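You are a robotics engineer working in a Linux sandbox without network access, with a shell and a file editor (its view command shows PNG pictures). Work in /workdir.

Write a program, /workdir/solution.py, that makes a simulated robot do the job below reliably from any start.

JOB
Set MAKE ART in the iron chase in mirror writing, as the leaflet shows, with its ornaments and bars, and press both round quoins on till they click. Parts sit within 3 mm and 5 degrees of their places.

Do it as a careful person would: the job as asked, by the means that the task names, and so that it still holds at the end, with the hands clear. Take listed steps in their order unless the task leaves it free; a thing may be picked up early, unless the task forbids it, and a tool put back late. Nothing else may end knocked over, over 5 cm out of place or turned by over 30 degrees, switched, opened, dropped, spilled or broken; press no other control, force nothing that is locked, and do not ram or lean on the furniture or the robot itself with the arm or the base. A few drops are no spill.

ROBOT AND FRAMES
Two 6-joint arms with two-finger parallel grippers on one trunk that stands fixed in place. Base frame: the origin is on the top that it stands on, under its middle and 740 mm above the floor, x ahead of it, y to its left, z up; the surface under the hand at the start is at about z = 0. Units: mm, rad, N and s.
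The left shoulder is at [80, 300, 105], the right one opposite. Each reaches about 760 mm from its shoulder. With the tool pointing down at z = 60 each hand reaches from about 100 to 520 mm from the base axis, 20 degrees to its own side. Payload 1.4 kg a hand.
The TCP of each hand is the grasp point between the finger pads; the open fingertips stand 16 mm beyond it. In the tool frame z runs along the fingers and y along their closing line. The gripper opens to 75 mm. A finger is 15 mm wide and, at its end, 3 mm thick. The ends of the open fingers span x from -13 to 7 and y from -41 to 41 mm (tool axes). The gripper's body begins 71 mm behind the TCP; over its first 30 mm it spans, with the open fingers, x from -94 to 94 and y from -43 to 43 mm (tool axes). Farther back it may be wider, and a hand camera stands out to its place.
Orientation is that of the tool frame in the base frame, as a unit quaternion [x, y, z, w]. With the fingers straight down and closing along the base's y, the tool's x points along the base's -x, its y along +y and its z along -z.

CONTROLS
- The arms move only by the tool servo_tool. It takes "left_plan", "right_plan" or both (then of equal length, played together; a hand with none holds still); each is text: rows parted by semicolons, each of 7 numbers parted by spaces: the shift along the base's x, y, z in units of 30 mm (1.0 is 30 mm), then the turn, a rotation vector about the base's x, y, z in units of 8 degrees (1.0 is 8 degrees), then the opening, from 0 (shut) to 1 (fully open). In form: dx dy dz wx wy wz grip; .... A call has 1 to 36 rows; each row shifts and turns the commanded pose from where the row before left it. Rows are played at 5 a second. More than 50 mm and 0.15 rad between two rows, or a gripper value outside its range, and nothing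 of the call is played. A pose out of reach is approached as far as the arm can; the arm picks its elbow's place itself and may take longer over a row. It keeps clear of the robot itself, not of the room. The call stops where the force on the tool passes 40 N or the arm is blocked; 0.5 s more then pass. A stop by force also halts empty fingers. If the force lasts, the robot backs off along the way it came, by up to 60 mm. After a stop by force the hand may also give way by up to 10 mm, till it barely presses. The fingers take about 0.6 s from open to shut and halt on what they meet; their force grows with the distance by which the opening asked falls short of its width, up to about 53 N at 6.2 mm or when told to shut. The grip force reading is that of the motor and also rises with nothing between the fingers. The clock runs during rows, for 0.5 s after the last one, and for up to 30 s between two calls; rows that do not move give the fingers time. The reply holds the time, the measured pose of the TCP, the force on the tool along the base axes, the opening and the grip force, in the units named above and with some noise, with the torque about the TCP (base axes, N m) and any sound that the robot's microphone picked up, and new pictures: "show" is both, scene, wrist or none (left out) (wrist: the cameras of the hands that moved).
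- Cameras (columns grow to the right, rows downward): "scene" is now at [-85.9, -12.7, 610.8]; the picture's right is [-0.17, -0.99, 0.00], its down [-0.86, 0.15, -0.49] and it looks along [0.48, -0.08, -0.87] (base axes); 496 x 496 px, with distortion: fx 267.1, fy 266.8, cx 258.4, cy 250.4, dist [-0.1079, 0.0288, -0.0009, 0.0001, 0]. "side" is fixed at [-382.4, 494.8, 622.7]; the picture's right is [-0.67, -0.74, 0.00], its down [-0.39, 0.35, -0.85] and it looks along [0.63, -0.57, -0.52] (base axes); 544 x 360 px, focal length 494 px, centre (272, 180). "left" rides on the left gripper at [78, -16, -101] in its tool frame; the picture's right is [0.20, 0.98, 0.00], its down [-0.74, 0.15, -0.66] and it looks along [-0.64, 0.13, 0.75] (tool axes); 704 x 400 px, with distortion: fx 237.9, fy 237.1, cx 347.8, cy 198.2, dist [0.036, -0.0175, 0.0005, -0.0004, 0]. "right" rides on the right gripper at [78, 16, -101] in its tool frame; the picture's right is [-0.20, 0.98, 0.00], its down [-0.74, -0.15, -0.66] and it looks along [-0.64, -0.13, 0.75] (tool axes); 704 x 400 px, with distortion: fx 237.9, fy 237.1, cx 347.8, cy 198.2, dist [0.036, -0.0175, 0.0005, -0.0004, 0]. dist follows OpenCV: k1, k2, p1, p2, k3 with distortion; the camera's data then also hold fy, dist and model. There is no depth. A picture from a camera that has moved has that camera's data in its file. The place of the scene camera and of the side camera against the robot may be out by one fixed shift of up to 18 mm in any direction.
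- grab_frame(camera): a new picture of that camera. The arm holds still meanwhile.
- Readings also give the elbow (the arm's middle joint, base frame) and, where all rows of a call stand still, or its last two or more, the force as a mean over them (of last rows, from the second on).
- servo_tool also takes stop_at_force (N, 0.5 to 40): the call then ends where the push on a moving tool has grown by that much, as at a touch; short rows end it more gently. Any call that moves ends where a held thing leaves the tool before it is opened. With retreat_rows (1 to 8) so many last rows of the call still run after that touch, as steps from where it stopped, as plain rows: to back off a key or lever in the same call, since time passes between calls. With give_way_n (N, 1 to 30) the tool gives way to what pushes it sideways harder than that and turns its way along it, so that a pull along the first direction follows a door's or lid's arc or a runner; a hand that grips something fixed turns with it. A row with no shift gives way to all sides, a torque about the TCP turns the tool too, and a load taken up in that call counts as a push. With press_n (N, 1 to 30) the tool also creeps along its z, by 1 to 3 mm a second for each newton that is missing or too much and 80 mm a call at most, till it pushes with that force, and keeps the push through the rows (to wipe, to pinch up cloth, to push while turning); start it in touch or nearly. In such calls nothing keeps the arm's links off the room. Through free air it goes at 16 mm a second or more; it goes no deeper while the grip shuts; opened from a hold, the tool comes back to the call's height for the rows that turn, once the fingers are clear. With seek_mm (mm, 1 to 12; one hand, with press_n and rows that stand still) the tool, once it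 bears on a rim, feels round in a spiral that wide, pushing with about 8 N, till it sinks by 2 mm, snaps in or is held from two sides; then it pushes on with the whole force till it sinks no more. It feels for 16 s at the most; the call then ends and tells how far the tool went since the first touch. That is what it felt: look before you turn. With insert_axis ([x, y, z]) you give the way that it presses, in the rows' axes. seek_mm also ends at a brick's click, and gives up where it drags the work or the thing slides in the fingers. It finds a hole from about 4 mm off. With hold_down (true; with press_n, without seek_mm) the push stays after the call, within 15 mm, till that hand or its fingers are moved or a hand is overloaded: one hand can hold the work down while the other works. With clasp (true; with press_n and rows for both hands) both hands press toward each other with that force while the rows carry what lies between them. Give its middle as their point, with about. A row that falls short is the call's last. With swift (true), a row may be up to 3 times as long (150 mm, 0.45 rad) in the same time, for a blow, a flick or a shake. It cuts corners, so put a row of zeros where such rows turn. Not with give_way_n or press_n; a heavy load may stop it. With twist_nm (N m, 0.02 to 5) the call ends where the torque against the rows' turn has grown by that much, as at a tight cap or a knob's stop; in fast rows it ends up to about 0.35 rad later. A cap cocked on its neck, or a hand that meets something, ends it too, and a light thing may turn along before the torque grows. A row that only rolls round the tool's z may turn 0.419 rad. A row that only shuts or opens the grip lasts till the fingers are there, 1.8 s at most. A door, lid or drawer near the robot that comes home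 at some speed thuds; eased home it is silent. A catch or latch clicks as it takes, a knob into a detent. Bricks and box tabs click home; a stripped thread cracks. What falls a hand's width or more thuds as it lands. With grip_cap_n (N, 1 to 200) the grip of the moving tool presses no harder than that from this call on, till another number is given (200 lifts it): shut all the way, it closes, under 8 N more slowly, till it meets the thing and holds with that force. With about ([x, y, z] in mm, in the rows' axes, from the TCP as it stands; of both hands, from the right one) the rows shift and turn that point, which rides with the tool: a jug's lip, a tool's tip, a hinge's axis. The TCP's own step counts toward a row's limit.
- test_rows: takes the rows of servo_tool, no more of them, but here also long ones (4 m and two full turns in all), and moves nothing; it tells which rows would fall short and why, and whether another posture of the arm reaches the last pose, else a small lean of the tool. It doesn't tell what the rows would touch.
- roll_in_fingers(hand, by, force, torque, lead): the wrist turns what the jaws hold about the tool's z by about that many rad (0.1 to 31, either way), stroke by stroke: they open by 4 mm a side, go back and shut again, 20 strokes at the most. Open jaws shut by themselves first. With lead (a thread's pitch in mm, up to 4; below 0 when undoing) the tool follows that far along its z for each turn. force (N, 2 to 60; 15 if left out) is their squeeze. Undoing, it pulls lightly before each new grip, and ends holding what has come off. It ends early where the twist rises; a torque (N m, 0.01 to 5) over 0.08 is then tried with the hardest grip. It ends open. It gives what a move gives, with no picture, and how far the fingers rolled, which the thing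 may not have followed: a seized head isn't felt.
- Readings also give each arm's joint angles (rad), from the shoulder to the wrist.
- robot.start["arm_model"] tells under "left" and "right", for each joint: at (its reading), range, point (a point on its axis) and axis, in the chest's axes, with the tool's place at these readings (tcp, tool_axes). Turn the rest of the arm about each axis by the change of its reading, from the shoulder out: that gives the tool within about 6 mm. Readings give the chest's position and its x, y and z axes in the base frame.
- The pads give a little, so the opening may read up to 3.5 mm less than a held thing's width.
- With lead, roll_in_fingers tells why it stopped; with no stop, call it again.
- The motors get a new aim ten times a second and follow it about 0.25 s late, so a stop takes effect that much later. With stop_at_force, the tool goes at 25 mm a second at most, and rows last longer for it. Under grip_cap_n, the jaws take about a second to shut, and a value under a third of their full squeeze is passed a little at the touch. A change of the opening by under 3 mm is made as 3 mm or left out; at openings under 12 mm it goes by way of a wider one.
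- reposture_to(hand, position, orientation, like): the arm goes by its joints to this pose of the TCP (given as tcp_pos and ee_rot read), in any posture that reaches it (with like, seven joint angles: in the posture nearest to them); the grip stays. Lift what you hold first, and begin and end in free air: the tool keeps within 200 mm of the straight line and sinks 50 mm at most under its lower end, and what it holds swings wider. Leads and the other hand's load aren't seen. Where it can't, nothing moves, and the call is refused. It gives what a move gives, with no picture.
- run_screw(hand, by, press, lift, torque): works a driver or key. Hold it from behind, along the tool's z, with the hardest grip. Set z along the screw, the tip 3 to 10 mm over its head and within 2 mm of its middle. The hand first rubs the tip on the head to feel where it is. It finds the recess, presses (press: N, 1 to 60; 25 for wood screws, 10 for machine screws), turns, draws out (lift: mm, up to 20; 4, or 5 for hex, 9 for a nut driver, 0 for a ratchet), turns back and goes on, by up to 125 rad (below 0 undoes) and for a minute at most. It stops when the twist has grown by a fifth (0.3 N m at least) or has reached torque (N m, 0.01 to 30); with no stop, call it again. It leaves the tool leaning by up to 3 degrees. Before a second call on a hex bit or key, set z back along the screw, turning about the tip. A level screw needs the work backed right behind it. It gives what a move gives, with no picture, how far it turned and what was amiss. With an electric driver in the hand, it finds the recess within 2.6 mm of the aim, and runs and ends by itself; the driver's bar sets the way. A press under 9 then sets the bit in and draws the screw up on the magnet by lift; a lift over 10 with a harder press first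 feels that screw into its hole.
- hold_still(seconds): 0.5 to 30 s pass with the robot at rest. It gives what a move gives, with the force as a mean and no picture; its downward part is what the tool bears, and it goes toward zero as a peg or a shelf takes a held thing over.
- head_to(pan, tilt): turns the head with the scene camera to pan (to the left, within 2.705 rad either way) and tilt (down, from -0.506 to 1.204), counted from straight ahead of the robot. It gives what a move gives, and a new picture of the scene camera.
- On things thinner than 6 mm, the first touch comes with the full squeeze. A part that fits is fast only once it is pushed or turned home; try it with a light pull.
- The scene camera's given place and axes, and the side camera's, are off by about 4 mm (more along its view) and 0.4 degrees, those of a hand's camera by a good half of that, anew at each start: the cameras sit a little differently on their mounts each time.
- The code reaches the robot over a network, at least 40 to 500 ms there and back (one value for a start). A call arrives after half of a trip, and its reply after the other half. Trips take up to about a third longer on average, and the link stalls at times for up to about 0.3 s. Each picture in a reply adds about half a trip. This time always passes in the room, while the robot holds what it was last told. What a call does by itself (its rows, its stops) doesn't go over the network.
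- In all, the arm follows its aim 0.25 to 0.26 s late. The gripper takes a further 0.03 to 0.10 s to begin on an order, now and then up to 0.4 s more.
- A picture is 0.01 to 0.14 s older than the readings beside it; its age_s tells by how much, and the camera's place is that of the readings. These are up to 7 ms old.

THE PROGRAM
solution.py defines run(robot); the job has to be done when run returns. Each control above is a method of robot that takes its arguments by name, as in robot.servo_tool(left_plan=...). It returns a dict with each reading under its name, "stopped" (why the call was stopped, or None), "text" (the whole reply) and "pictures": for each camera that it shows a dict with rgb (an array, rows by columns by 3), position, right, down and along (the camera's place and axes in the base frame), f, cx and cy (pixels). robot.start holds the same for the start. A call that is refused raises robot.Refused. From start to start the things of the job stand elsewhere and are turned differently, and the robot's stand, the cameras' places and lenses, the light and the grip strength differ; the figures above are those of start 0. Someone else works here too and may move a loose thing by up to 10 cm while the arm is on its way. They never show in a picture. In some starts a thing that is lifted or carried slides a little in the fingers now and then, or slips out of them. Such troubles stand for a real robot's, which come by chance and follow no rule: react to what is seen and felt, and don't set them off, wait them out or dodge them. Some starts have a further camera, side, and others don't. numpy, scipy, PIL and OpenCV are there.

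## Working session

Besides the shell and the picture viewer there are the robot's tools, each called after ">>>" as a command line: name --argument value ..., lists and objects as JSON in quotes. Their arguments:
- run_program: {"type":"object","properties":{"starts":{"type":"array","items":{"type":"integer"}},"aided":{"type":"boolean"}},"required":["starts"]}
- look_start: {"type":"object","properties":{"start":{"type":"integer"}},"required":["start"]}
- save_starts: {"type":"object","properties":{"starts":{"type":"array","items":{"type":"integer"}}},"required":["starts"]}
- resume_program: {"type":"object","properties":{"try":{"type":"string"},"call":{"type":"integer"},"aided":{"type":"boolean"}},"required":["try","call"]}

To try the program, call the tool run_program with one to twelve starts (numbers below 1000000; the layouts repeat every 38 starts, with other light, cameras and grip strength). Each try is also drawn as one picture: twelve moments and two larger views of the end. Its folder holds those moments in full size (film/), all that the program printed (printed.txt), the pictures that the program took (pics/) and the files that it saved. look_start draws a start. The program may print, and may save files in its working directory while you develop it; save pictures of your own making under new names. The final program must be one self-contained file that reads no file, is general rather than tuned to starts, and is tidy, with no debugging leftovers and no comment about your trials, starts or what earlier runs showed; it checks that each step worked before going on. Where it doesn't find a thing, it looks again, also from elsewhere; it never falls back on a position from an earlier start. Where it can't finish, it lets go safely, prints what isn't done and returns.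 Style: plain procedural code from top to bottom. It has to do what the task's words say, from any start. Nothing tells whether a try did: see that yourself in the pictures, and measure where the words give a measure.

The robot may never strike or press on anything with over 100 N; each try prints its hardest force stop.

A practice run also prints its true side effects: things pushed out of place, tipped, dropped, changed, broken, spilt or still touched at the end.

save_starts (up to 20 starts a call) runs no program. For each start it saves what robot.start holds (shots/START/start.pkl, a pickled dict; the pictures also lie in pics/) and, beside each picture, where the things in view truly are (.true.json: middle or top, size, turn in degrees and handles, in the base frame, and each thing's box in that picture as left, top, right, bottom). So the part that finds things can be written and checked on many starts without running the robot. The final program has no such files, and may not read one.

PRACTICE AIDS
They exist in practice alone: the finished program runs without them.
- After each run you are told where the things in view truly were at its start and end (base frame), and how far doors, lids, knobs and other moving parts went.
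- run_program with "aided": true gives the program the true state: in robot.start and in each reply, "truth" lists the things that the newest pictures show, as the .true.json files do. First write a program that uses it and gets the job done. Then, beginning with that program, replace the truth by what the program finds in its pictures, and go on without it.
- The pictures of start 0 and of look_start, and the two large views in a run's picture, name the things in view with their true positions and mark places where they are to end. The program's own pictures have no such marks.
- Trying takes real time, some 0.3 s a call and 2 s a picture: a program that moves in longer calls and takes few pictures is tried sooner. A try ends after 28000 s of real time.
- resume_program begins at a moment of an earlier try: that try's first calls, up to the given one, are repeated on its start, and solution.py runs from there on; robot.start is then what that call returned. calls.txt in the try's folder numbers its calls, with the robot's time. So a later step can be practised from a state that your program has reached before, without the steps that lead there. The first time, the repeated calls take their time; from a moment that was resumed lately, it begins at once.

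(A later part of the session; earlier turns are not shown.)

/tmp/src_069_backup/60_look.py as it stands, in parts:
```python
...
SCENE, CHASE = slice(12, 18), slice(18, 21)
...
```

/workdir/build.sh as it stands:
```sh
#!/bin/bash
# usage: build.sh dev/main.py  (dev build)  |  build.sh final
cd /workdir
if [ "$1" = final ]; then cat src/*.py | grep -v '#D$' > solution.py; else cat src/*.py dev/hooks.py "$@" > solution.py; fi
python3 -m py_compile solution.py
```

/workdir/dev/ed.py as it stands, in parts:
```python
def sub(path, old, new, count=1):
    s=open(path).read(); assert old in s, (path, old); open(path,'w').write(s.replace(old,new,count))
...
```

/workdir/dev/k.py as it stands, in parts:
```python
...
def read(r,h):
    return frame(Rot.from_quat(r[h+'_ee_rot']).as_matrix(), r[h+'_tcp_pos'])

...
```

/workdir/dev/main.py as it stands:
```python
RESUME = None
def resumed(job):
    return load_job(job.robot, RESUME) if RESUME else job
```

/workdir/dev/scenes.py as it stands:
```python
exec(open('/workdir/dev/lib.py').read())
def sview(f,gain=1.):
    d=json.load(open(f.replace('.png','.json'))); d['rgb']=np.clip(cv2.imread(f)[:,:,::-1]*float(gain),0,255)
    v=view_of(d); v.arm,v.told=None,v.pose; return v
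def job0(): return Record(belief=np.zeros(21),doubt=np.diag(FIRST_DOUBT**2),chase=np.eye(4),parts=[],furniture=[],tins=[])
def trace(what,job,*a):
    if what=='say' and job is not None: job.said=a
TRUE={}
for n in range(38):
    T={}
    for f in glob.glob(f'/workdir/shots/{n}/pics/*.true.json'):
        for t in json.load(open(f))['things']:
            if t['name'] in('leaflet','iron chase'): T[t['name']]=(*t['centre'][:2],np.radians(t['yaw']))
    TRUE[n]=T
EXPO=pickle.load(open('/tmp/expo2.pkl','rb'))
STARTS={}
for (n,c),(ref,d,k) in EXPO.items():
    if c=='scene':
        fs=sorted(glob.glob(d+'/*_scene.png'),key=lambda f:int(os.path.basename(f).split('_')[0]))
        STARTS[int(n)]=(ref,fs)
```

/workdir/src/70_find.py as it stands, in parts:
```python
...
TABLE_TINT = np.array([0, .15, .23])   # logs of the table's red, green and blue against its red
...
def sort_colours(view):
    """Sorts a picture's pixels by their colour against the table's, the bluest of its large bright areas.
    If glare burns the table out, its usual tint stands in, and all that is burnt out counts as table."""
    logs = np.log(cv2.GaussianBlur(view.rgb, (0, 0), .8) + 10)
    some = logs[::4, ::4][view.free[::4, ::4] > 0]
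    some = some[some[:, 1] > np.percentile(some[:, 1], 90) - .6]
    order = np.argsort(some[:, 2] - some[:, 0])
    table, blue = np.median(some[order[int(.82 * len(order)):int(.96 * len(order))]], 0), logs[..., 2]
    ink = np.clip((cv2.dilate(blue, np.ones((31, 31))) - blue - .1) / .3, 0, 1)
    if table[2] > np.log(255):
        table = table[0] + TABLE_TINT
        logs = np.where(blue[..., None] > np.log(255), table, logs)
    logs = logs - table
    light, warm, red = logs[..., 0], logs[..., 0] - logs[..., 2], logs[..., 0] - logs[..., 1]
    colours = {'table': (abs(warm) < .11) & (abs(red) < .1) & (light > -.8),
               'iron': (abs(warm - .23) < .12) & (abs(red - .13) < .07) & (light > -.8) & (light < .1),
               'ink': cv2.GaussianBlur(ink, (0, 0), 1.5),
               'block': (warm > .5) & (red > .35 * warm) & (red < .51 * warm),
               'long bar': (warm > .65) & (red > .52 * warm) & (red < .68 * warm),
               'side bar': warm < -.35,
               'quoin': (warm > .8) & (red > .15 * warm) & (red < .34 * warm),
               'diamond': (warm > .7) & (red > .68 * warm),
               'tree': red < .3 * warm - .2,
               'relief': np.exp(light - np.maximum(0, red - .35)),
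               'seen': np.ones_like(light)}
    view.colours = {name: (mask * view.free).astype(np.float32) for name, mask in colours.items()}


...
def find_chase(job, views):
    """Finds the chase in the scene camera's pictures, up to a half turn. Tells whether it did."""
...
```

```bash
cd /workdir; python3 - <<'E'
exec(open('dev/ed.py').read())
sub('src/70_find.py','''        table = table[0] + TABLE_TINT
''','''        table = np.maximum(table, table[0] + TABLE_TINT)
''')
sub('src/70_find.py','''If glare burns the table out, its usual tint stands in, and all that is burnt out counts as table."""''','''If glare burns the table out, it is taken to have at least its usual tint, and what is burnt counts as table."""''')
E
awk 'length>120{print FILENAME": "FNR}' src/70_find.py; cat src/60_look.py | head -120; ls /tmp/t[0-9]*.py
```

```text
# ---------------------------------------------------------------- looking, and learning the arms' errors from it
# job.belief holds the offsets of both arms' joints, the error of the scene camera's pose, and x, y and turn of
# the chase; job.doubt is its covariance. Each look at the chase improves both.

SCENE, CHASE = slice(12, 18), slice(18, 21)
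FIRST_DOUBT = np.r_[[.04, .015, .015, .04, .04, .04] * 2, [8, 8, 8, .006, .006, .006], [15, 15, .08]]
SLOP = spread_of(.6, .6, .6, .004, .004, .003)


def camera_pose(view, belief):
    if view.arm is None:
        return frame(rot(belief[SCENE][3:]) @ view.told[:3, :3], view.told[:3, 3] + belief[SCENE][:3])
    return fk(view.arm.hand, view.joints + belief[view.arm.slots]) @ view.arm.mount


def look(job, arm):
    reply = send(job, arm, [], still=1, show='wrist')
    view = view_of(reply['pictures'][arm.hand])
    view.arm, view.joints = arm, arm.q + arm.play
    view.pose = camera_pose(view, job.belief)
    mask_gripper(view, arm.mount, arm.opening + (0 if arm.load is None else 2))
    trace('look', job, arm, view, reply)  #D
    return view


def scene_view(job, reply):
    view = view_of(reply['pictures']['scene'])
    view.arm, view.told = None, view.pose
    view.pose = camera_pose(view, job.belief)
    trace('look', job, None, view, reply)  #D
    return view


def find_mount(job, arm):
    """Measures where the hand's camera sits, from the fingers in its picture."""
    for opening in (75, 55, 65):
        set_opening(job, arm, opening)
        view = view_of(job.robot.grab_frame(camera=arm.hand)['pictures'][arm.hand])
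        edges = finger_edges(arm.opening)
        fit = fit_edges(view, inv(arm.mount), spread_of(2.5, 2, 2.5, .002, .002, .002), lambda pose: edges)
        if fit.share > .7:
            arm.mount = inv(fit.pose)
            return
    raise GiveUp('the %s camera does not show its fingers' % arm.hand)


def belief_slopes(job, view, pose_for):
    """How the pose of a thing, as this camera sees it, changes with the belief."""
    seen = inv(camera_pose(view, job.belief)) @ pose_for(job.belief)
    steps = np.diag(FIRST_DOUBT * 1e-3)
    return np.stack([twist_between(seen, inv(camera_pose(view, job.belief + s)) @ pose_for(job.belief + s)) / s.sum()
                     for s in steps], 1)


def covers_for(job, view, pose, without=None):
    """The parts that may hide a thing at that pose, as boxes in its frame."""
    covers = []
    for part in job.parts:
        if part is not without and (not part.held or view.arm is not None and part is view.arm.load):
            at = view.pose @ inv(view.arm.mount) @ part.in_hand if part.held else pose_of(job, part)
            if np.linalg.norm(at[:2, 3] - pose[:2, 3]) < 200:
                into, low, high = part_box(part.kind, inv(pose) @ at)
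                covers.append((into, low - (.3, .3, 0), high + (.3, .3, 1.5)))
    return covers


def see_chase(job, view):
    """Measures the chase in a picture and learns from it. Tells whether it was there."""
    slopes = belief_slopes(job, view, lambda belief: flat(*belief[CHASE]))
    doubt = slopes @ job.doubt @ slopes.T + SLOP
    guess = flat(*job.belief[CHASE])
    fit = fit_thing(view, 'chase', guess, doubt, covers_for(job, view, job.chase))
    trace('fit', job, view, 'chase', fit, doubt)  #D
    if fit.share < (.55 if view.arm is None else .7) or fit.count < 35:
        return False
    gain = job.doubt @ slopes.T @ np.linalg.inv(doubt)
    job.belief = job.belief + gain @ fit.twist
    job.doubt = job.doubt - gain @ (doubt - fit.doubt) @ gain.T
    seen = inv(view.pose) @ fit.pose
    view.pose = camera_pose(view, job.belief)
    job.chase = view.pose @ seen
    return True


def chase_may_have_moved(job, by):
    job.doubt[CHASE, CHASE] += spread_of(by, by, by / 120)


def keep_chase(job, view):
    """Measures the chase in a picture that has to show it."""
    if not see_chase(job, view):
        chase_may_have_moved(job, 6.)
        if not see_chase(job, view):
            job.chase_lost = True
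            raise Setback('lost sight of the chase')


def reads_right(view, kind, pose):
    """Whether a block's face shows its own glyph the right way up, and no other glyph or turn fits it better."""
    if kind not in GLYPHS:
        return True
    half = SIZE[kind][0] / 2 - 1
    grid = np.stack(np.meshgrid(np.arange(-half, half + .1), np.arange(-20., 21), 22., indexing='ij'), -1)[:, :, 0]
    relief, seen = colour_at(view, apply(pose, grid), 'relief', 'seen')
    shown = seen > .99
    if shown.mean() < .55:
        return True
    likeness = {}
    for other in GLYPHS:
        for quarters in range(4):
            glyph = sample(SOFT_GLYPHS[other], ((grid @ rot([0, 0, quarters * np.pi / 2]))[..., :2] + 30) * 5)
            likeness[other, quarters] = -np.corrcoef(glyph[shown], relief[shown])[0, 1] if glyph[shown].any() else 0
    trace('say', None, 'reads', kind, likeness[kind, 0], max(likeness.values()))  #D
    return likeness[kind, 0] > max(.55, max(likeness.values()) - .02)


def wrong_end(view, kind, pose):
    """Whether the top or underside that the view shows of a block or quoin looks like the opposite one.
    A block has its glyph on top, and a quoin has its bore below."""
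    eye, (x, y, z) = apply(inv(pose), view.pose[:3, 3]), SIZE[kind]
/tmp/t1.py
/tmp/t10.py
/tmp/t2.py
/tmp/t3.py
/tmp/t4.py
/tmp/t4055.py
/tmp/t4060.py
/tmp/t5.py
/tmp/t6.py
/tmp/t7.py
/tmp/t8.py
/tmp/t9.py
```

```bash
cd /workdir; cat > /tmp/t11.py <<'E'
exec(open('/workdir/dev/scenes.py').read())
from multiprocessing import Pool
def trace(*a): pass
def one(n):
    ref,fs=STARTS[n]
    if len(fs)<2: return n,None
    f=fs[1]; out=[]
    blue=np.percentile(cv2.imread(f)[:,:,0],70)
    for gain in (1., 262/blue, 300/blue, 340/blue):
        job=job0(); v=sview(f,gain); ok=find_chase(job,[v]); c=job.belief[CHASE]
        if not out: base=c.copy()
        out.append((int(ok),round(np.hypot(*(c-base)[:2]),1)))
    return n,(blue,out)
if __name__=='__main__':
    ns=[n for n in STARTS if n>=4028]+[n for n in STARTS if 3002<=n<3030]
    with Pool(2) as p:
        R=[r for r in p.imap(one,ns) if r[1]]
    for n,(b,out) in R:
        if not all(o[0] and o[1]<5 for o in out): print(n,b,out)
    print(len(R),[sum(r[1][1][k][0] for r in R) for k in range(4)])
E
time OMP_NUM_THREADS=1 python3 /tmp/t11.py
```

```text
4040 180.0 [(1, np.float64(0.0)), (1, np.float64(1.7)), (1, np.float64(1.9)), (0, np.float64(446.5))]
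4041 153.0 [(1, np.float64(0.0)), (1, np.float64(0.5)), (1, np.float64(0.9)), (0, np.float64(629.6))]
4042 163.0 [(1, np.float64(0.0)), (1, np.float64(2.1)), (1, np.float64(3.3)), (0, np.float64(733.5))]
4043 137.0 [(1, np.float64(0.0)), (1, np.float64(1.1)), (1, np.float64(1.2)), (1, np.float64(24.4))]
4045 185.0 [(1, np.float64(0.0)), (1, np.float64(0.5)), (1, np.float64(760.5)), (0, np.float64(341.7))]
4047 184.0 [(1, np.float64(0.0)), (1, np.float64(1.7)), (1, np.float64(9.5)), (0, np.float64(11.9))]
4050 170.0 [(1, np.float64(0.0)), (1, np.float64(0.7)), (1, np.float64(1.8)), (1, np.float64(19.5))]
4028 207.0 [(1, np.float64(0.0)), (1, np.float64(0.9)), (1, np.float64(0.7)), (0, np.float64(570.9))]
4031 167.0 [(1, np.float64(0.0)), (1, np.float64(4.9)), (1, np.float64(2.4)), (1, np.float64(8.9))]
4032 195.0 [(1, np.float64(0.0)), (1, np.float64(0.9)), (1, np.float64(0.8)), (0, np.float64(304.7))]
4037 165.0 [(1, np.float64(0.0)), (1, np.float64(1.0)), (1, np.float64(1.4)), (1, np.float64(23.8))]
4038 179.0 [(1, np.float64(0.0)), (1, np.float64(0.3)), (1, np.float64(0.6)), (0, np.float64(265.0))]
4052 149.0 [(1, np.float64(0.0)), (1, np.float64(1.5)), (1, np.float64(2.0)), (1, np.float64(12.8))]
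4054 178.0 [(1, np.float64(0.0)), (1, np.float64(0.9)), (1, np.float64(0.7)), (0, np.float64(300.4))]
4055 255.0 [(1, np.float64(0.0)), (1, np.float64(0.5)), (0, np.float64(379.7)), (0, np.float64(379.1))]
4056 158.0 [(1, np.float64(0.0)), (1, np.float64(1.3)), (1, np.float64(1.5)), (1, np.float64(5.0))]
4058 160.0 [(1, np.float64(0.0)), (1, np.float64(1.3)), (1, np.float64(1.0)), (0, np.float64(328.7))]
3002 161.0 [(1, np.float64(0.0)), (1, np.float64(1.5)), (1, np.float64(1.4)), (1, np.float64(16.9))]
3004 158.0 [(1, np.float64(0.0)), (1, np.float64(0.8)), (1, np.float64(1.7)), (0, np.float64(329.4))]
3005 166.0 [(1, np.float64(0.0)), (1, np.float64(1.9)), (1, np.float64(1.2)), (1, np.float64(13.2))]
3008 148.0 [(1, np.float64(0.0)), (1, np.float64(2.1)), (1, np.float64(1.7)), (1, np.float64(25.3))]
3011 194.0 [(1, np.float64(0.0)), (1, np.float64(1.0)), (1, np.float64(0.5)), (0, np.float64(354.8))]
3012 176.0 [(1, np.float64(0.0)), (1, np.float64(28.1)), (1, np.float64(0.5)), (1, np.float64(22.9))]
3015 162.0 [(1, np.float64(0.0)), (1, np.float64(15.8)), (1, np.float64(1.2)), (0, np.float64(239.0))]
3017 148.0 [(1, np.float64(0.0)), (1, np.float64(26.9)), (1, np.float64(26.4)), (1, np.float64(24.3))]
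3018 157.0 [(1, np.float64(0.0)), (1, np.float64(1.5)), (1, np.float64(2.5)), (1, np.float64(15.3))]
3021 155.0 [(1, np.float64(0.0)), (1, np.float64(2.5)), (1, np.float64(9.8)), (1, np.float64(9.5))]
3024 143.0 [(1, np.float64(0.0)), (1, np.float64(30.0)), (1, np.float64(2.1)), (1, np.float64(2.0))]
3029 193.0 [(1, np.float64(0.0)), (1, np.float64(1.4)), (1, np.float64(2.1)), (1, np.float64(6.5))]
60 [60, 60, 59, 46]
real	1m28.662s
user	2m43.710s
sys	0m3.418s
```

```bash
cd /workdir; ./build.sh final; grep -n 'trace\|#D\|Spy\|resumed' solution.py; awk 'length>120{print FNR}' solution.py; wc solution.py; python3 -m pyflakes solution.py 2>/dev/null | head; cp solution.py /tmp/solution_070.py; cp -r src /tmp/src_070; diff /tmp/solution_066.py solution.py | head -150
```

```text
  2414  16498 120501 solution.py
824,825c824,825
<     berths = [(boxes, min(wanted, clearance([start, goal], balls, boxes) - 1))
<               for boxes, wanted in [(obstacles(job, arm), 8), (job.tins, 8)] + [([b], 28) for b in job.furniture]]
---
>     wishes = [(obstacles(job, arm), 8), (job.tins, 8)] + [([one], job.berth) for one in job.furniture]
>     berths = [(boxes, min(wanted, clearance([start, goal], balls, boxes) - 1)) for boxes, wanted in wishes]
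876a877,883
> def back_away(job, arm):
>     """Takes a hand that stands close before the leaflet's face a step straight away from it."""
>     pose, balls, into = tool_pose(job, arm), balls_of(arm), job.furniture[0][0]
>     if clearance([pose], balls, job.furniture[:1]) < 55 and apply(into @ pose, balls[:, :3])[:, 2].min() > -20:
>         glide(job, arm, shift(*55 * into[2, :3]) @ pose)
> 
> 
1143a1151,1158
> # Level strokes on the sheet, as x from, x to and y, that run over its print and over bare paper.
> INKED = ((-190, 10, 293), (-199, -199, 267), (-95, -95, 266), (9, 9, 266), (113, 113, 266), (-185, -125, 198),
>          (-60, -20, 220), (40, 85, 210), (140, 188, 203), (-197, -197, 132), (-95, -95, 132), (-15, -15, 130),
>          (-172, -128, 64), (-62, -28, 60), (28, 80, 88), (28, 80, 60), (125, 190, 90), (125, 190, 50))
> BLANK = ((35, 200, 293), (-180, -180, 268), (40, 40, 264), (-200, 200, 242), (-103, -103, 205), (0, 0, 209),
>          (105, 105, 207), (-200, 200, 153), (-70, -70, 132), (10, 95, 127), (-200, -10, 108), (-102, -102, 57),
>          (-2, -2, 64), (-200, 200, 18))
> TABLE_TINT = np.array([0, .15, .23])   # logs of the table's red, green and blue against its red
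1148c1163,1164
<     """Sorts a picture's pixels by their colour against the table's, the bluest of its large bright areas."""
---
>     """Sorts a picture's pixels by their colour against the table's, the bluest of its large bright areas.
>     If glare burns the table out, it is taken to have at least its usual tint, and what is burnt counts as table."""
1153c1169,1174
<     logs -= np.median(some[order[int(.82 * len(order)):int(.96 * len(order))]], 0)
---
>     table, blue = np.median(some[order[int(.82 * len(order)):int(.96 * len(order))]], 0), logs[..., 2]
>     ink = np.clip((cv2.dilate(blue, np.ones((31, 31))) - blue - .1) / .3, 0, 1)
>     if table[2] > np.log(255):
>         table = np.maximum(table, table[0] + TABLE_TINT)
>         logs = np.where(blue[..., None] > np.log(255), table, logs)
>     logs = logs - table
1157c1178
<                'paper': (abs(warm - .25) < .17) & ((red > .11) | (view.rgb[..., 0] > 240)) & (light > .05),
---
>                'ink': cv2.GaussianBlur(ink, (0, 0), 1.5),
1225,1228c1246,1247
< def find_leaflet(job, views):
<     """Finds the leaflet, and notes it, the wall behind it and the strip with the tins as things in the way."""
<     def sheet(x, y, step):
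<         return apply(LEAFLET, outline(corners(x, y, 0), step)[:, :3] + (0, 156, 0))
---
> def strokes(rows, step):
>     return apply(LEAFLET, np.array([(x, y, 0) for a, b, y in rows for x in np.linspace(a, b, (b - a) // step + 1)]))
1230,1237c1249,1259
<     edge, within, around = sheet(205, 151, 30), sheet(120, 70, 40), sheet(218, 164, 30)
<     before = line((-200, -14, 0), (200, -14, 0), 25)[:, :3]
<     place, score = search_flat(
<         lambda poses: shown_share(views, poses, np.vstack([edge, within]), 'paper')
<         - shown_share(views, poses, around, 'paper') - shown_share(views, poses, edge, 'table')
<         + .4 * shown_share(views, poses, before, 'table'),
<         (200, -600, -2.7), (800, 600, -.45))
<     if score < .55:
---
> 
> def find_leaflet(job, views):
>     """Finds the leaflet by its print, and notes it, the wall behind it and the strip with the tins as things in the
>     way. As its columns look alike, a closer search follows the first."""
>     inked, blank = strokes(INKED, 20), strokes(BLANK, 30)
>     place = np.array([500, 0, -np.pi / 2])
>     for span in ((300, 600, 1.1), (140, 140, .35)):
>         place, score = search_flat(
>             lambda poses: shown_share(views, poses, inked, 'ink') - shown_share(views, poses, blank, 'ink'),
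>             place - span, place + span)
>     if score < .45:
2206c2228,2229
<     """Folds the arms in, finds the leaflet and the chase, and learns the arms' errors."""
---
>     """Folds the arms in, finds the leaflet and the chase, and learns the arms' errors. Once these are known, the
>     leaflet needs a smaller berth."""
2211a2235
>         back_away(job, arm)
2224a2249
>     job.berth = 28
2375c2400
<                   fallen=None, unsure=False, vain_searches=0, clicked=False)
---
>                   fallen=None, unsure=False, vain_searches=0, clicked=False, berth=50)
```

>>> run_program --starts '[4055,4060,4070,4077,2110,4098,4062,4063,4064,4065,4066,4067]'

```text
start 4055: the program ran to its end; ended at 1367 s after 941 calls; force stops 0; side effects: none; picture: runs/071_start4055/film.png
truly, at the start (base frame, mm): iron chase middle [267.0, -120.0, 8.0], turned -3.0 degrees; letter m block middle [386.0, 74.0, 12.0], turned -106.0 degrees; letter a block middle [475.0, -55.0, 12.0], turned 44.0 degrees; letter k block middle [370.0, 204.0, 12.0], turned 147.0 degrees; letter e block middle [464.0, 253.0, 12.0], turned -163.0 degrees; diamond ornament block middle [101.0, 68.0, 12.0], turned 20.0 degrees; letter a block middle [303.0, 125.0, 12.0], turned -58.0 degrees; letter r block middle [117.0, -50.0, 12.0], turned -134.0 degrees; letter t block middle [507.0, 176.0, 12.0], turned -15.0 degrees; tree ornament block middle [180.0, 71.0, 12.0], turned -90.0 degrees; long spacing bar middle [223.0, -419.0, 7.0], turned 104.0 degrees; long spacing bar middle [322.0, -367.0, 7.0], turned -117.0 degrees; side bar middle [403.0, -275.0, 7.0], turned 5.0 degrees; round quoin middle [224.0, -265.0, 10.0], turned -17.0 degrees; round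 quoin middle [467.0, -419.0, 10.0], turned 154.0 degrees; ink tin middle [684.0, 320.0, 28.0], turned 0.0 degrees
truly, at the end (base frame, mm): iron chase middle [268.0, -120.0, 8.0], turned -3.0 degrees; letter m block middle [339.0, -75.0, 17.0], turned -3.0 degrees; letter a block middle [319.0, -130.0, 17.0], turned -3.0 degrees; letter k block middle [268.0, -71.0, 17.0], turned -3.0 degrees; letter e block middle [238.0, -69.0, 17.0], turned -3.0 degrees; diamond ornament block middle [346.0, -131.0, 17.0], turned -3.0 degrees; letter a block middle [302.0, -73.0, 17.0], turned -3.0 degrees; letter r block middle [286.0, -128.0, 17.0], turned -3.0 degrees; letter t block middle [255.0, -126.0, 17.0], turned -3.0 degrees; tree ornament block middle [230.0, -125.0, 17.0], turned -3.0 degrees; long spacing bar middle [286.0, -156.0, 12.0], turned 177.0 degrees; long spacing bar middle [289.0, -100.0, 12.0], turned 177.0 degrees; side bar middle [214.0, -102.0, 12.0], turned 86.0 degrees; round quoin middle [193.0, -102.0, 15.0], turned 6.0 degrees; round quoin middle [285.0, -178.0, 15.0], turned 178.0 degrees
The form is set and both quoins have clicked.

start 4060: the program ran to its end; ended at 1553 s after 770 calls; force stops 0; side effects: none; picture: runs/071_start4060/film.png
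truly, at the start (base frame, mm): iron chase middle [338.0, 57.0, 8.0], turned -132.0 degrees; letter m block middle [529.0, 88.0, 12.0], turned 118.0 degrees; letter a block middle [418.0, 416.0, 12.0], turned 72.0 degrees; letter k block middle [477.0, 11.0, 12.0], turned 102.0 degrees; letter e block middle [628.0, 197.0, 12.0], turned 148.0 degrees; diamond ornament block middle [264.0, 181.0, 12.0], turned -62.0 degrees; letter a block middle [505.0, 257.0, 12.0], turned -61.0 degrees; letter r block middle [664.0, 271.0, 12.0], turned -179.0 degrees; letter t block middle [376.0, 507.0, 12.0], turned 122.0 degrees; tree ornament block middle [413.0, 214.0, 12.0], turned -37.0 degrees; long spacing bar middle [117.0, 71.0, 7.0], turned 44.0 degrees; long spacing bar middle [241.0, 274.0, 7.0], turned -110.0 degrees; side bar middle [168.0, -179.0, 7.0], turned 75.0 degrees; round quoin middle [251.0, -82.0, 10.0], turned 86.0 degrees; round quoin middle [402.0, -75.0, 10.0], turned 92.0 degrees; leaflet middle [511.0, -175.0, 133.0], turned -131.0 degrees
truly, at the end (base frame, mm): iron chase middle [338.0, 57.0, 8.0], turned -132.0 degrees; letter m block middle [328.0, -27.0, 17.0], turned -132.0 degrees; letter a block middle [353.0, 1.0, 17.0], turned -132.0 degrees; letter k block middle [375.0, 25.0, 17.0], turned -132.0 degrees; letter e block middle [396.0, 48.0, 17.0], turned -132.0 degrees; diamond ornament block middle [280.0, 3.0, 17.0], turned 48.0 degrees; letter a block middle [298.0, 23.0, 17.0], turned -132.0 degrees; letter r block middle [320.0, 47.0, 17.0], turned -132.0 degrees; letter t block middle [341.0, 71.0, 17.0], turned -132.0 degrees; tree ornament block middle [357.0, 89.0, 17.0], turned -132.0 degrees; long spacing bar middle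 [298.0, 65.0, 12.0], turned 48.0 degrees; long spacing bar middle [340.0, 28.0, 12.0], turned -132.0 degrees; side bar middle [385.0, 88.0, 12.0], turned 137.0 degrees; round quoin middle [399.0, 104.0, 15.0], turned 100.0 degrees; round quoin middle [282.0, 80.0, 15.0], turned -73.0 degrees; leaflet middle [511.0, -175.0, 133.0], turned -131.0 degrees
Trying again: lost sight of the R
The form is set and both quoins have clicked.

start 4070: the program ran to its end; ended at 1768 s after 878 calls; force stops 0; side effects: none; picture: runs/071_start4070/film.png
truly, at the start (base frame, mm): iron chase middle [364.0, 12.0, 8.0], turned 146.0 degrees; letter m block middle [558.0, 315.0, 12.0], turned 114.0 degrees; letter a block middle [421.0, 445.0, 12.0], turned -90.0 degrees; letter k block middle [388.0, 205.0, 12.0], turned -35.0 degrees; letter e block middle [293.0, 225.0, 12.0], turned -112.0 degrees; diamond ornament block middle [384.0, 300.0, 12.0], turned -10.0 degrees; letter a block middle [596.0, 248.0, 12.0], turned -116.0 degrees; letter r block middle [259.0, 384.0, 12.0], turned -63.0 degrees; letter t block middle [640.0, 437.0, 12.0], turned 144.0 degrees; tree ornament block middle [531.0, 445.0, 12.0], turned -114.0 degrees; long spacing bar middle [99.0, -52.0, 7.0], turned -120.0 degrees; long spacing bar middle [175.0, -78.0, 7.0], turned 34.0 degrees; side bar middle [234.0, 152.0, 7.0], turned -57.0 degrees; round quoin middle [191.0, 80.0, 10.0], turned -66.0 degrees; round quoin middle [197.0, -221.0, 10.0], turned 65.0 degrees; leaflet middle [484.0, -220.0, 133.0], turned -134.0 degrees
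truly, at the end (base frame, mm): iron chase middle [364.0, 12.0, 8.0], turned 146.0 degrees; letter m block middle [280.0, 10.0, 17.0], turned 146.0 degrees; letter a block middle [310.0, -11.0, 17.0], turned 146.0 degrees; letter k block middle [338.0, -30.0, 17.0], turned 146.0 degrees; letter e block middle [364.0, -47.0, 17.0], turned 146.0 degrees; diamond ornament block middle [303.0, 62.0, 17.0], turned 146.0 degrees; letter a block middle [325.0, 47.0, 17.0], turned 146.0 degrees; letter r block middle [352.0, 29.0, 17.0], turned 146.0 degrees; letter t block middle [378.0, 11.0, 17.0], turned 146.0 degrees; tree ornament block middle [398.0, -3.0, 17.0], turned 146.0 degrees; long spacing bar middle [335.0, 6.0, 12.0], turned -34.0 degrees; long spacing bar middle [367.0, 52.0, 12.0], turned 146.0 degrees; side bar middle [401.0, -31.0, 12.0], turned -125.0 degrees; round quoin middle [379.0, 70.0, 15.0], turned 139.0 degrees; round quoin middle [419.0, -42.0, 15.0], turned -135.0 degrees; leaflet middle [484.0, -220.0, 133.0], turned -134.0 degrees
Trying again: the M slipped out of the fingers
The form is set and both quoins have clicked.

start 4077: the program ran to its end; ended at 1608 s after 859 calls; force stops 0; side effects: none; picture: runs/071_start4077/film.png
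truly, at the start (base frame, mm): iron chase middle [320.0, 36.0, 8.0], turned -135.0 degrees; letter m block middle [348.0, 232.0, 12.0], turned 28.0 degrees; letter a block middle [485.0, 282.0, 12.0], turned 43.0 degrees; letter k block middle [519.0, 227.0, 12.0], turned -11.0 degrees; letter e block middle [553.0, 164.0, 12.0], turned 64.0 degrees; diamond ornament block middle [401.0, 183.0, 12.0], turned 2.0 degrees; letter a block middle [501.0, 377.0, 12.0], turned 65.0 degrees; letter r block middle [258.0, 203.0, 12.0], turned -121.0 degrees; letter t block middle [669.0, 292.0, 12.0], turned 103.0 degrees; tree ornament block middle [615.0, 122.0, 12.0], turned 56.0 degrees; long spacing bar middle [57.0, -75.0, 7.0], turned -112.0 degrees; long spacing bar middle [141.0, -150.0, 7.0], turned -110.0 degrees; side bar middle [221.0, -318.0, 7.0], turned -28.0 degrees; round quoin middle [223.0, -241.0, 10.0], turned 120.0 degrees; round quoin middle [351.0, -104.0, 10.0], turned 33.0 degrees; leaflet middle [526.0, -140.0, 133.0], turned -129.0 degrees
truly, at the end (base frame, mm): iron chase middle [321.0, 36.0, 8.0], turned -135.0 degrees; letter m block middle [307.0, -47.0, 17.0], turned -135.0 degrees; letter a block middle [279.0, 4.0, 17.0], turned -135.0 degrees; letter k block middle [356.0, 3.0, 17.0], turned -135.0 degrees; letter e block middle [378.0, 25.0, 17.0], turned -135.0 degrees; diamond ornament block middle [260.0, -15.0, 17.0], turned 45.0 degrees; letter a block middle [333.0, -21.0, 17.0], turned -135.0 degrees; letter r block middle [302.0, 28.0, 17.0], turned -135.0 degrees; letter t block middle [324.0, 50.0, 17.0], turned -135.0 degrees; tree ornament block middle [341.0, 67.0, 17.0], turned -135.0 degrees; long spacing bar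 middle [281.0, 47.0, 12.0], turned -135.0 degrees; long spacing bar middle [321.0, 7.0, 12.0], turned -135.0 degrees; side bar middle [369.0, 65.0, 12.0], turned -46.0 degrees; round quoin middle [266.0, 62.0, 15.0], turned 134.0 degrees; round quoin middle [384.0, 80.0, 15.0], turned 148.0 degrees; leaflet middle [526.0, -140.0, 133.0], turned -129.0 degrees
Trying again: lost sight of the M
The form is set and both quoins have clicked.

start 2110: the simulator could not run this start; take another

start 4098: the program ran to its end; ended at 1689 s after 854 calls; force stops 0; side effects: none; picture: runs/071_start4098/film.png
truly, at the start (base frame, mm): iron chase middle [338.0, 57.0, 8.0], turned -132.0 degrees; letter m block middle [529.0, 88.0, 12.0], turned 118.0 degrees; letter a block middle [418.0, 416.0, 12.0], turned 72.0 degrees; letter k block middle [477.0, 11.0, 12.0], turned 102.0 degrees; letter e block middle [628.0, 197.0, 12.0], turned 148.0 degrees; diamond ornament block middle [264.0, 181.0, 12.0], turned -62.0 degrees; letter a block middle [505.0, 257.0, 12.0], turned -61.0 degrees; letter r block middle [664.0, 271.0, 12.0], turned -179.0 degrees; letter t block middle [376.0, 507.0, 12.0], turned 122.0 degrees; tree ornament block middle [413.0, 214.0, 12.0], turned -37.0 degrees; long spacing bar middle [117.0, 71.0, 7.0], turned 44.0 degrees; long spacing bar middle [241.0, 274.0, 7.0], turned -110.0 degrees; side bar middle [168.0, -179.0, 7.0], turned 75.0 degrees; round quoin middle [251.0, -82.0, 10.0], turned 86.0 degrees; round quoin middle [402.0, -75.0, 10.0], turned 92.0 degrees; leaflet middle [510.0, -175.0, 133.0], turned -131.0 degrees
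truly, at the end (base frame, mm): iron chase middle [338.0, 57.0, 8.0], turned -132.0 degrees; letter m block middle [328.0, -27.0, 17.0], turned -132.0 degrees; letter a block middle [353.0, 1.0, 17.0], turned -132.0 degrees; letter k block middle [375.0, 25.0, 17.0], turned -132.0 degrees; letter e block middle [396.0, 48.0, 17.0], turned -132.0 degrees; diamond ornament block middle [280.0, 3.0, 17.0], turned 48.0 degrees; letter a block middle [298.0, 23.0, 17.0], turned -132.0 degrees; letter r block middle [320.0, 47.0, 17.0], turned -132.0 degrees; letter t block middle [341.0, 70.0, 17.0], turned -132.0 degrees; tree ornament block middle [357.0, 89.0, 17.0], turned -132.0 degrees; long spacing bar middle [298.0, 65.0, 12.0], turned 48.0 degrees; long spacing bar middle [340.0, 28.0, 12.0], turned 48.0 degrees; side bar middle [386.0, 88.0, 12.0], turned 137.0 degrees; round quoin middle [399.0, 104.0, 15.0], turned -64.0 degrees; round quoin middle [282.0, 80.0, 15.0], turned -75.0 degrees; leaflet middle [510.0, -175.0, 133.0], turned -131.0 degrees
Trying again: the fingers met something beside the long bar
The form is set and both quoins have clicked.

start 4062: the program ran to its end; ended at 1895 s after 856 calls; force stops 0; side effects: none; picture: runs/071_start4062/film.png
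truly, at the start (base frame, mm): iron chase middle [357.0, 154.0, 8.0], turned -88.0 degrees; letter m block middle [254.0, 342.0, 12.0], turned -9.0 degrees; letter a block middle [498.0, 63.0, 12.0], turned 58.0 degrees; letter k block middle [174.0, 592.0, 12.0], turned -135.0 degrees; letter e block middle [288.0, 488.0, 12.0], turned -38.0 degrees; diamond ornament block middle [441.0, 404.0, 12.0], turned 107.0 degrees; letter a block middle [158.0, 215.0, 12.0], turned 129.0 degrees; letter r block middle [521.0, 444.0, 12.0], turned 101.0 degrees; letter t block middle [508.0, 521.0, 12.0], turned -87.0 degrees; tree ornament block middle [403.0, 341.0, 12.0], turned 143.0 degrees; long spacing bar middle [470.0, -153.0, 7.0], turned -85.0 degrees; long spacing bar middle [118.0, 137.0, 7.0], turned 21.0 degrees; side bar middle [405.0, -135.0, 7.0], turned 77.0 degrees; round quoin middle [190.0, 42.0, 10.0], turned 59.0 degrees; round quoin middle [300.0, -11.0, 10.0], turned -5.0 degrees; leaflet middle [657.0, 109.0, 133.0], turned -89.0 degrees
truly, at the end (base frame, mm): iron chase middle [357.0, 153.0, 8.0], turned -88.0 degrees; letter m block middle [408.0, 86.0, 17.0], turned -88.0 degrees; letter a block middle [407.0, 123.0, 17.0], turned -88.0 degrees; letter k block middle [406.0, 157.0, 17.0], turned -88.0 degrees; letter e block middle [405.0, 188.0, 17.0], turned -88.0 degrees; diamond ornament block middle [353.0, 74.0, 17.0], turned -88.0 degrees; letter a block middle [352.0, 101.0, 17.0], turned -88.0 degrees; letter r block middle [351.0, 134.0, 17.0], turned -88.0 degrees; letter t block middle [350.0, 165.0, 17.0], turned -88.0 degrees; tree ornament block middle [349.0, 190.0, 17.0], turned -88.0 degrees; long spacing bar middle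 [323.0, 132.0, 12.0], turned -88.0 degrees; long spacing bar middle [379.0, 134.0, 12.0], turned -88.0 degrees; side bar middle [370.0, 209.0, 12.0], turned 1.0 degrees; round quoin middle [369.0, 229.0, 15.0], turned 14.0 degrees; round quoin middle [301.0, 131.0, 15.0], turned -43.0 degrees
The form is set and both quoins have clicked.

start 4063: the program ran to its end; ended at 1523 s after 716 calls; force stops 0; side effects: none; picture: runs/071_start4063/film.png
truly, at the start (base frame, mm): iron chase middle [347.0, -2.0, 8.0], turned -87.0 degrees; letter m block middle [236.0, 170.0, 12.0], turned 24.0 degrees; letter a block middle [520.0, 245.0, 12.0], turned -1.0 degrees; letter k block middle [358.0, 182.0, 12.0], turned -27.0 degrees; letter e block middle [448.0, 193.0, 12.0], turned 31.0 degrees; diamond ornament block middle [113.0, -54.0, 12.0], turned -114.0 degrees; letter a block middle [374.0, 380.0, 12.0], turned 60.0 degrees; letter r block middle [500.0, 72.0, 12.0], turned -123.0 degrees; letter t block middle [343.0, 300.0, 12.0], turned 18.0 degrees; tree ornament block middle [187.0, -22.0, 12.0], turned 67.0 degrees; long spacing bar middle [198.0, -285.0, 7.0], turned -125.0 degrees; long spacing bar middle [348.0, -311.0, 7.0], turned -36.0 degrees; side bar middle [462.0, -245.0, 7.0], turned 93.0 degrees; round quoin middle [117.0, -118.0, 10.0], turned 5.0 degrees; round quoin middle [335.0, -202.0, 10.0], turned 10.0 degrees; ink tin middle [699.0, 320.0, 28.0], turned 0.0 degrees
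truly, at the end (base frame, mm): iron chase middle [347.0, -2.0, 8.0], turned -87.0 degrees; letter m block middle [400.0, -68.0, 17.0], turned -87.0 degrees; letter a block middle [398.0, -31.0, 17.0], turned -87.0 degrees; letter k block middle [396.0, 2.0, 17.0], turned -87.0 degrees; letter e block middle [394.0, 33.0, 17.0], turned -87.0 degrees; diamond ornament block middle [345.0, -81.0, 17.0], turned -87.0 degrees; letter a block middle [343.0, -55.0, 17.0], turned -87.0 degrees; letter r block middle [341.0, -22.0, 17.0], turned -87.0 degrees; letter t block middle [340.0, 9.0, 17.0], turned -87.0 degrees; tree ornament block middle [338.0, 34.0, 17.0], turned -87.0 degrees; long spacing bar middle [313.0, -25.0, 12.0], turned -87.0 degrees; long spacing bar middle [369.0, -22.0, 12.0], turned 93.0 degrees; side bar middle [359.0, 53.0, 12.0], turned -177.0 degrees; round quoin middle [357.0, 74.0, 15.0], turned 110.0 degrees; round quoin middle [292.0, -26.0, 15.0], turned -73.0 degrees
The form is set and both quoins have clicked.

start 4064: the program ran to its end; ended at 1672 s after 870 calls; force stops 0; side effects: none; picture: runs/071_start4064/film.png
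truly, at the start (base frame, mm): iron chase middle [376.0, -269.0, 8.0], turned -7.0 degrees; letter m block middle [114.0, 96.0, 12.0], turned -156.0 degrees; letter a block middle [274.0, 136.0, 12.0], turned -148.0 degrees; letter k block middle [175.0, -46.0, 12.0], turned 44.0 degrees; letter e block middle [176.0, 53.0, 12.0], turned -15.0 degrees; diamond ornament block middle [141.0, -238.0, 12.0], turned 50.0 degrees; letter a block middle [400.0, 55.0, 12.0], turned -59.0 degrees; letter r block middle [507.0, -114.0, 12.0], turned -154.0 degrees; letter t block middle [429.0, -70.0, 12.0], turned -61.0 degrees; tree ornament block middle [289.0, -55.0, 12.0], turned 69.0 degrees; long spacing bar middle [440.0, -560.0, 7.0], turned -166.0 degrees; long spacing bar middle [163.0, -364.0, 7.0], turned -92.0 degrees; side bar middle [514.0, -432.0, 7.0], turned -92.0 degrees; round quoin middle [359.0, -403.0, 10.0], turned -34.0 degrees; round quoin middle [245.0, -400.0, 10.0], turned 108.0 degrees; ink tin middle [684.0, 220.0, 28.0], turned 0.0 degrees
truly, at the end (base frame, mm): iron chase middle [376.0, -269.0, 8.0], turned -7.0 degrees; letter m block middle [450.0, -229.0, 17.0], turned -7.0 degrees; letter a block middle [427.0, -282.0, 17.0], turned -7.0 degrees; letter k block middle [380.0, -220.0, 17.0], turned -7.0 degrees; letter e block middle [349.0, -217.0, 17.0], turned -7.0 degrees; diamond ornament block middle [454.0, -285.0, 17.0], turned -7.0 degrees; letter a block middle [413.0, -224.0, 17.0], turned -7.0 degrees; letter r block middle [394.0, -279.0, 17.0], turned -7.0 degrees; letter t block middle [363.0, -275.0, 17.0], turned -7.0 degrees; tree ornament block middle [339.0, -272.0, 17.0], turned -7.0 degrees; long spacing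 bar middle [392.0, -307.0, 12.0], turned 173.0 degrees; long spacing bar middle [399.0, -251.0, 12.0], turned -7.0 degrees; side bar middle [323.0, -250.0, 12.0], turned -97.0 degrees; round quoin middle [390.0, -328.0, 15.0], turned -20.0 degrees; round quoin middle [303.0, -247.0, 15.0], turned 49.0 degrees
Trying again: something lies beside the diamond
Trying again: the fingers met something beside the diamond
The form is set and both quoins have clicked.

start 4065: the program ran to its end; ended at 1433 s after 817 calls; force stops 0; side effects: none; picture: runs/071_start4065/film.png
truly, at the start (base frame, mm): iron chase middle [349.0, 60.0, 8.0], turned -90.0 degrees; letter m block middle [195.0, 318.0, 12.0], turned 15.0 degrees; letter a block middle [450.0, 237.0, 12.0], turned -69.0 degrees; letter k block middle [322.0, 244.0, 12.0], turned 85.0 degrees; letter e block middle [184.0, 469.0, 12.0], turned 115.0 degrees; diamond ornament block middle [228.0, 202.0, 12.0], turned 90.0 degrees; letter a block middle [390.0, 331.0, 12.0], turned -5.0 degrees; letter r block middle [187.0, -34.0, 12.0], turned -171.0 degrees; letter t block middle [316.0, 378.0, 12.0], turned 142.0 degrees; tree ornament block middle [177.0, 54.0, 12.0], turned -35.0 degrees; long spacing bar middle [173.0, -141.0, 7.0], turned -66.0 degrees; long spacing bar middle [540.0, -221.0, 7.0], turned -82.0 degrees; side bar middle [330.0, -314.0, 7.0], turned 179.0 degrees; round quoin middle [428.0, -75.0, 10.0], turned -63.0 degrees; round quoin middle [345.0, -169.0, 10.0], turned 106.0 degrees; leaflet middle [645.0, 90.0, 133.0], turned -95.0 degrees
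truly, at the end (base frame, mm): iron chase middle [349.0, 60.0, 8.0], turned -90.0 degrees; letter m block middle [398.0, -9.0, 17.0], turned -90.0 degrees; letter a block middle [398.0, 28.0, 17.0], turned -90.0 degrees; letter k block middle [398.0, 62.0, 17.0], turned -90.0 degrees; letter e block middle [398.0, 92.0, 17.0], turned -90.0 degrees; diamond ornament block middle [342.0, -19.0, 17.0], turned 90.0 degrees; letter a block middle [342.0, 8.0, 17.0], turned -90.0 degrees; letter r block middle [342.0, 41.0, 17.0], turned -90.0 degrees; letter t block middle [342.0, 72.0, 17.0], turned -90.0 degrees; tree ornament block middle [342.0, 97.0, 17.0], turned -90.0 degrees; long spacing bar middle [370.0, 39.0, 12.0], turned -90.0 degrees; long spacing bar middle [314.0, 39.0, 12.0], turned 90.0 degrees; side bar middle [364.0, 115.0, 12.0], turned 179.0 degrees; round quoin middle [363.0, 135.0, 15.0], turned -117.0 degrees; round quoin middle [292.0, 40.0, 15.0], turned 31.0 degrees
The form is set and both quoins have clicked.

start 4066: the program ran to its end; ended at 1467 s after 867 calls; force stops 0; side effects: none; picture: runs/071_start4066/film.png
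truly, at the start (base frame, mm): iron chase middle [298.0, -64.0, 8.0], turned -91.0 degrees; letter m block middle [335.0, 153.0, 12.0], turned -42.0 degrees; letter a block middle [251.0, 150.0, 12.0], turned -35.0 degrees; letter k block middle [465.0, 21.0, 12.0], turned -44.0 degrees; letter e block middle [109.0, 126.0, 12.0], turned -25.0 degrees; diamond ornament block middle [522.0, 230.0, 12.0], turned -71.0 degrees; letter a block middle [167.0, 201.0, 12.0], turned -27.0 degrees; letter r block middle [154.0, -262.0, 12.0], turned -179.0 degrees; letter t block middle [242.0, 275.0, 12.0], turned 150.0 degrees; tree ornament block middle [106.0, -111.0, 12.0], turned 153.0 degrees; long spacing bar middle [216.0, -293.0, 7.0], turned -89.0 degrees; long spacing bar middle [238.0, -444.0, 7.0], turned -18.0 degrees; side bar middle [306.0, -255.0, 7.0], turned -41.0 degrees; round quoin middle [349.0, -362.0, 10.0], turned 40.0 degrees; round quoin middle [431.0, -172.0, 10.0], turned 85.0 degrees; ink tin middle [634.0, 370.0, 28.0], turned 0.0 degrees
truly, at the end (base frame, mm): iron chase middle [298.0, -64.0, 8.0], turned -91.0 degrees; letter m block middle [345.0, -134.0, 17.0], turned -91.0 degrees; letter a block middle [346.0, -97.0, 17.0], turned -91.0 degrees; letter k block middle [347.0, -64.0, 17.0], turned -91.0 degrees; letter e block middle [347.0, -33.0, 17.0], turned -91.0 degrees; diamond ornament block middle [289.0, -143.0, 17.0], turned -91.0 degrees; letter a block middle [290.0, -116.0, 17.0], turned -91.0 degrees; letter r block middle [290.0, -83.0, 17.0], turned -91.0 degrees; letter t block middle [291.0, -52.0, 17.0], turned -91.0 degrees; tree ornament block middle [291.0, -27.0, 17.0], turned -91.0 degrees; long spacing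 bar middle [262.0, -83.0, 12.0], turned -91.0 degrees; long spacing bar middle [318.0, -85.0, 12.0], turned 89.0 degrees; side bar middle [313.0, -10.0, 12.0], turned -2.0 degrees; round quoin middle [313.0, 11.0, 15.0], turned 36.0 degrees; round quoin middle [241.0, -84.0, 15.0], turned -34.0 degrees; ink tin middle [634.0, 370.0, 28.0], turned 0.0 degrees
Trying again: lost sight of the K
The form is set and both quoins have clicked.

start 4067: the program ran to its end; ended at 1437 s after 774 calls; force stops 0; side effects: none; picture: runs/071_start4067/film.png
truly, at the start (base frame, mm): iron chase middle [323.0, 288.0, 8.0], turned 89.0 degrees; letter m block middle [355.0, 531.0, 12.0], turned -114.0 degrees; letter a block middle [421.0, 672.0, 12.0], turned -171.0 degrees; letter k block middle [163.0, 510.0, 12.0], turned -175.0 degrees; letter e block middle [276.0, 587.0, 12.0], turned 7.0 degrees; diamond ornament block middle [98.0, 422.0, 12.0], turned -145.0 degrees; letter a block middle [394.0, 436.0, 12.0], turned -175.0 degrees; letter r block middle [190.0, 334.0, 12.0], turned 120.0 degrees; letter t block middle [304.0, 470.0, 12.0], turned 104.0 degrees; tree ornament block middle [439.0, 527.0, 12.0], turned 153.0 degrees; long spacing bar middle [399.0, -37.0, 7.0], turned 136.0 degrees; long spacing bar middle [196.0, 108.0, 7.0], turned -79.0 degrees; side bar middle [387.0, 93.0, 7.0], turned -102.0 degrees; round quoin middle [174.0, 257.0, 10.0], turned 129.0 degrees; round quoin middle [85.0, -45.0, 10.0], turned 158.0 degrees
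truly, at the end (base frame, mm): iron chase middle [323.0, 288.0, 8.0], turned 89.0 degrees; letter m block middle [275.0, 358.0, 17.0], turned 89.0 degrees; letter a block middle [331.0, 340.0, 17.0], turned 89.0 degrees; letter k block middle [274.0, 287.0, 17.0], turned 89.0 degrees; letter e block middle [273.0, 257.0, 17.0], turned 89.0 degrees; diamond ornament block middle [331.0, 367.0, 17.0], turned 89.0 degrees; letter a block middle [275.0, 321.0, 17.0], turned 89.0 degrees; letter r block middle [330.0, 307.0, 17.0], turned 89.0 degrees; letter t block middle [330.0, 276.0, 17.0], turned 89.0 degrees; tree ornament block middle [329.0, 251.0, 17.0], turned 89.0 degrees; long spacing bar middle [358.0, 307.0, 12.0], turned -91.0 degrees; long spacing bar middle [302.0, 309.0, 12.0], turned -91.0 degrees; side bar middle [307.0, 234.0, 12.0], turned -2.0 degrees; round quoin middle [380.0, 307.0, 15.0], turned 116.0 degrees; round quoin middle [308.0, 213.0, 15.0], turned 132.0 degrees; leaflet middle [586.0, 294.0, 133.0], turned -90.0 degrees
The form is set and both quoins have clicked.
```

```bash
cd /workdir; cat dev/meas.py; ls runs/071_start4060; cat > /tmp/m071.txt <<'E'
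4055: 268 -120 -3; 339 -75 -3; 319 -130 -3; 268 -71 -3; 238 -69 -3; 346 -131 -3; 302 -73 -3; 286 -128 -3; 255 -126 -3; 230 -125 -3; 286 -156 177; 289 -100 177; 214 -102 86; 193 -102 6; 285 -178 178
4060: 338 57 -132; 328 -27 -132; 353 1 -132; 375 25 -132; 396 48 -132; 280 3 48; 298 23 -132; 320 47 -132; 341 71 -132; 357 89 -132; 298 65 48; 340 28 -132; 385 88 137; 399 104 100; 282 80 -73
4070: 364 12 146; 280 10 146; 310 -11 146; 338 -30 146; 364 -47 146; 303 62 146; 325 47 146; 352 29 146; 378 11 146; 398 -3 146; 335 6 -34; 367 52 146; 401 -31 -125; 379 70 139; 419 -42 -135
4077: 321 36 -135; 307 -47 -135; 279 4 -135; 356 3 -135; 378 25 -135; 260 -15 45; 333 -21 -135; 302 28 -135; 324 50 -135; 341 67 -135; 281 47 -135; 321 7 -135; 369 65 -46; 266 62 134; 384 80 148
4098: 338 57 -132; 328 -27 -132; 353 1 -132; 375 25 -132; 396 48 -132; 280 3 48; 298 23 -132; 320 47 -132; 341 70 -132; 357 89 -132; 298 65 48; 340 28 48; 386 88 137; 399 104 -64; 282 80 -75
4062: 357 153 -88; 408 86 -88; 407 123 -88; 406 157 -88; 405 188 -88; 353 74 -88; 352 101 -88; 351 134 -88; 350 165 -88; 349 190 -88; 323 132 -88; 379 134 -88; 370 209 1; 369 229 14; 301 131 -43
4063: 347 -2 -87; 400 -68 -87; 398 -31 -87; 396 2 -87; 394 33 -87; 345 -81 -87; 343 -55 -87; 341 -22 -87; 340 9 -87; 338 34 -87; 313 -25 -87; 369 -22 93; 359 53 -177; 357 74 110; 292 -26 -73
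4064: 376 -269 -7; 450 -229 -7; 427 -282 -7; 380 -220 -7; 349 -217 -7; 454 -285 -7; 413 -224 -7; 394 -279 -7; 363 -275 -7; 339 -272 -7; 392 -307 173; 399 -251 -7; 323 -250 -97; 390 -328 -20; 303 -247 49
4065: 349 60 -90; 398 -9 -90; 398 28 -90; 398 62 -90; 398 92 -90; 342 -19 90; 342 8 -90; 342 41 -90; 342 72 -90; 342 97 -90; 370 39 -90; 314 39 90; 364 115 179; 363 135 -117; 292 40 31
4066: 298 -64 -91; 345 -134 -91; 346 -97 -91; 347 -64 -91; 347 -33 -91; 289 -143 -91; 290 -116 -91; 290 -83 -91; 291 -52 -91; 291 -27 -91; 262 -83 -91; 318 -85 89; 313 -10 -2; 313 11 36; 241 -84 -34
4067: 323 288 89; 275 358 89; 331 340 89; 274 287 89; 273 257 89; 331 367 89; 275 321 89; 330 307 89; 330 276 89; 329 251 89; 358 307 -91; 302 309 -91; 307 234 -2; 380 307 116; 308 213 132
E
python3 dev/meas.py /tmp/m071.txt
```

```text
import numpy as np, itertools, sys
P={'m':[(68.5,48.8,0)],'a':[(31.5,48.8,0),(51.5,-7.2,0)],'k':[(-2,48.8,0)],'e':[(-32.5,48.8,0)],'d':[(78.5,-7.2,0)],'r':[(18.5,-7.2,0)],'t':[(-12.5,-7.2,0)],'tree':[(-37.5,-7.2,0)],'l':[(20.5,20.8,0),(20.5,-35.2,0)],'s':[(-54.5,14.8,90)],'q':[(-75.5,14.2,0),(20.5,-56.8,0)]}
ORDER='m a k e d a r t tree l l s q q'.split()
for row in open(sys.argv[1]):
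    if not row.strip(): continue
    name,rest=row.split(':'); v=np.array(rest.replace(';',' ').split(),float).reshape(15,3)
    c=v[0]; a=np.radians(c[2]); R=np.array([[np.cos(a),np.sin(a)],[-np.sin(a),np.cos(a)]])
    wd=wa=0; used=set()
    for k,p in zip(ORDER,v[1:]):
        l=R@(p[:2]-c[:2]); d,i=min((np.hypot(*(l-t[:2])),i) for i,t in enumerate(np.array(P[k])))
        assert (k,i) not in used; used.add((k,i))
        per=180 if k in 'd l s'.split() else 360
        an=0 if k=='q' else abs((p[2]-c[2]-P[k][i][2]+per/2)%per-per/2)
        wd=max(wd,d); wa=max(wa,an)
    print(name,'worst %.1f mm %.0f deg'%(wd,wa))
calls.txt
film
film.png
pics
printed.txt
solution.py
4055 worst 0.7 mm 1 deg
4060 worst 1.1 mm 1 deg
4070 worst 1.1 mm 1 deg
4077 worst 1.5 mm 1 deg
4098 worst 1.1 mm 1 deg
4062 worst 1.0 mm 1 deg
4063 worst 1.4 mm 0 deg
4064 worst 2.4 mm 0 deg
4065 worst 0.5 mm 1 deg
4066 worst 1.2 mm 1 deg
4067 worst 1.0 mm 1 deg
```

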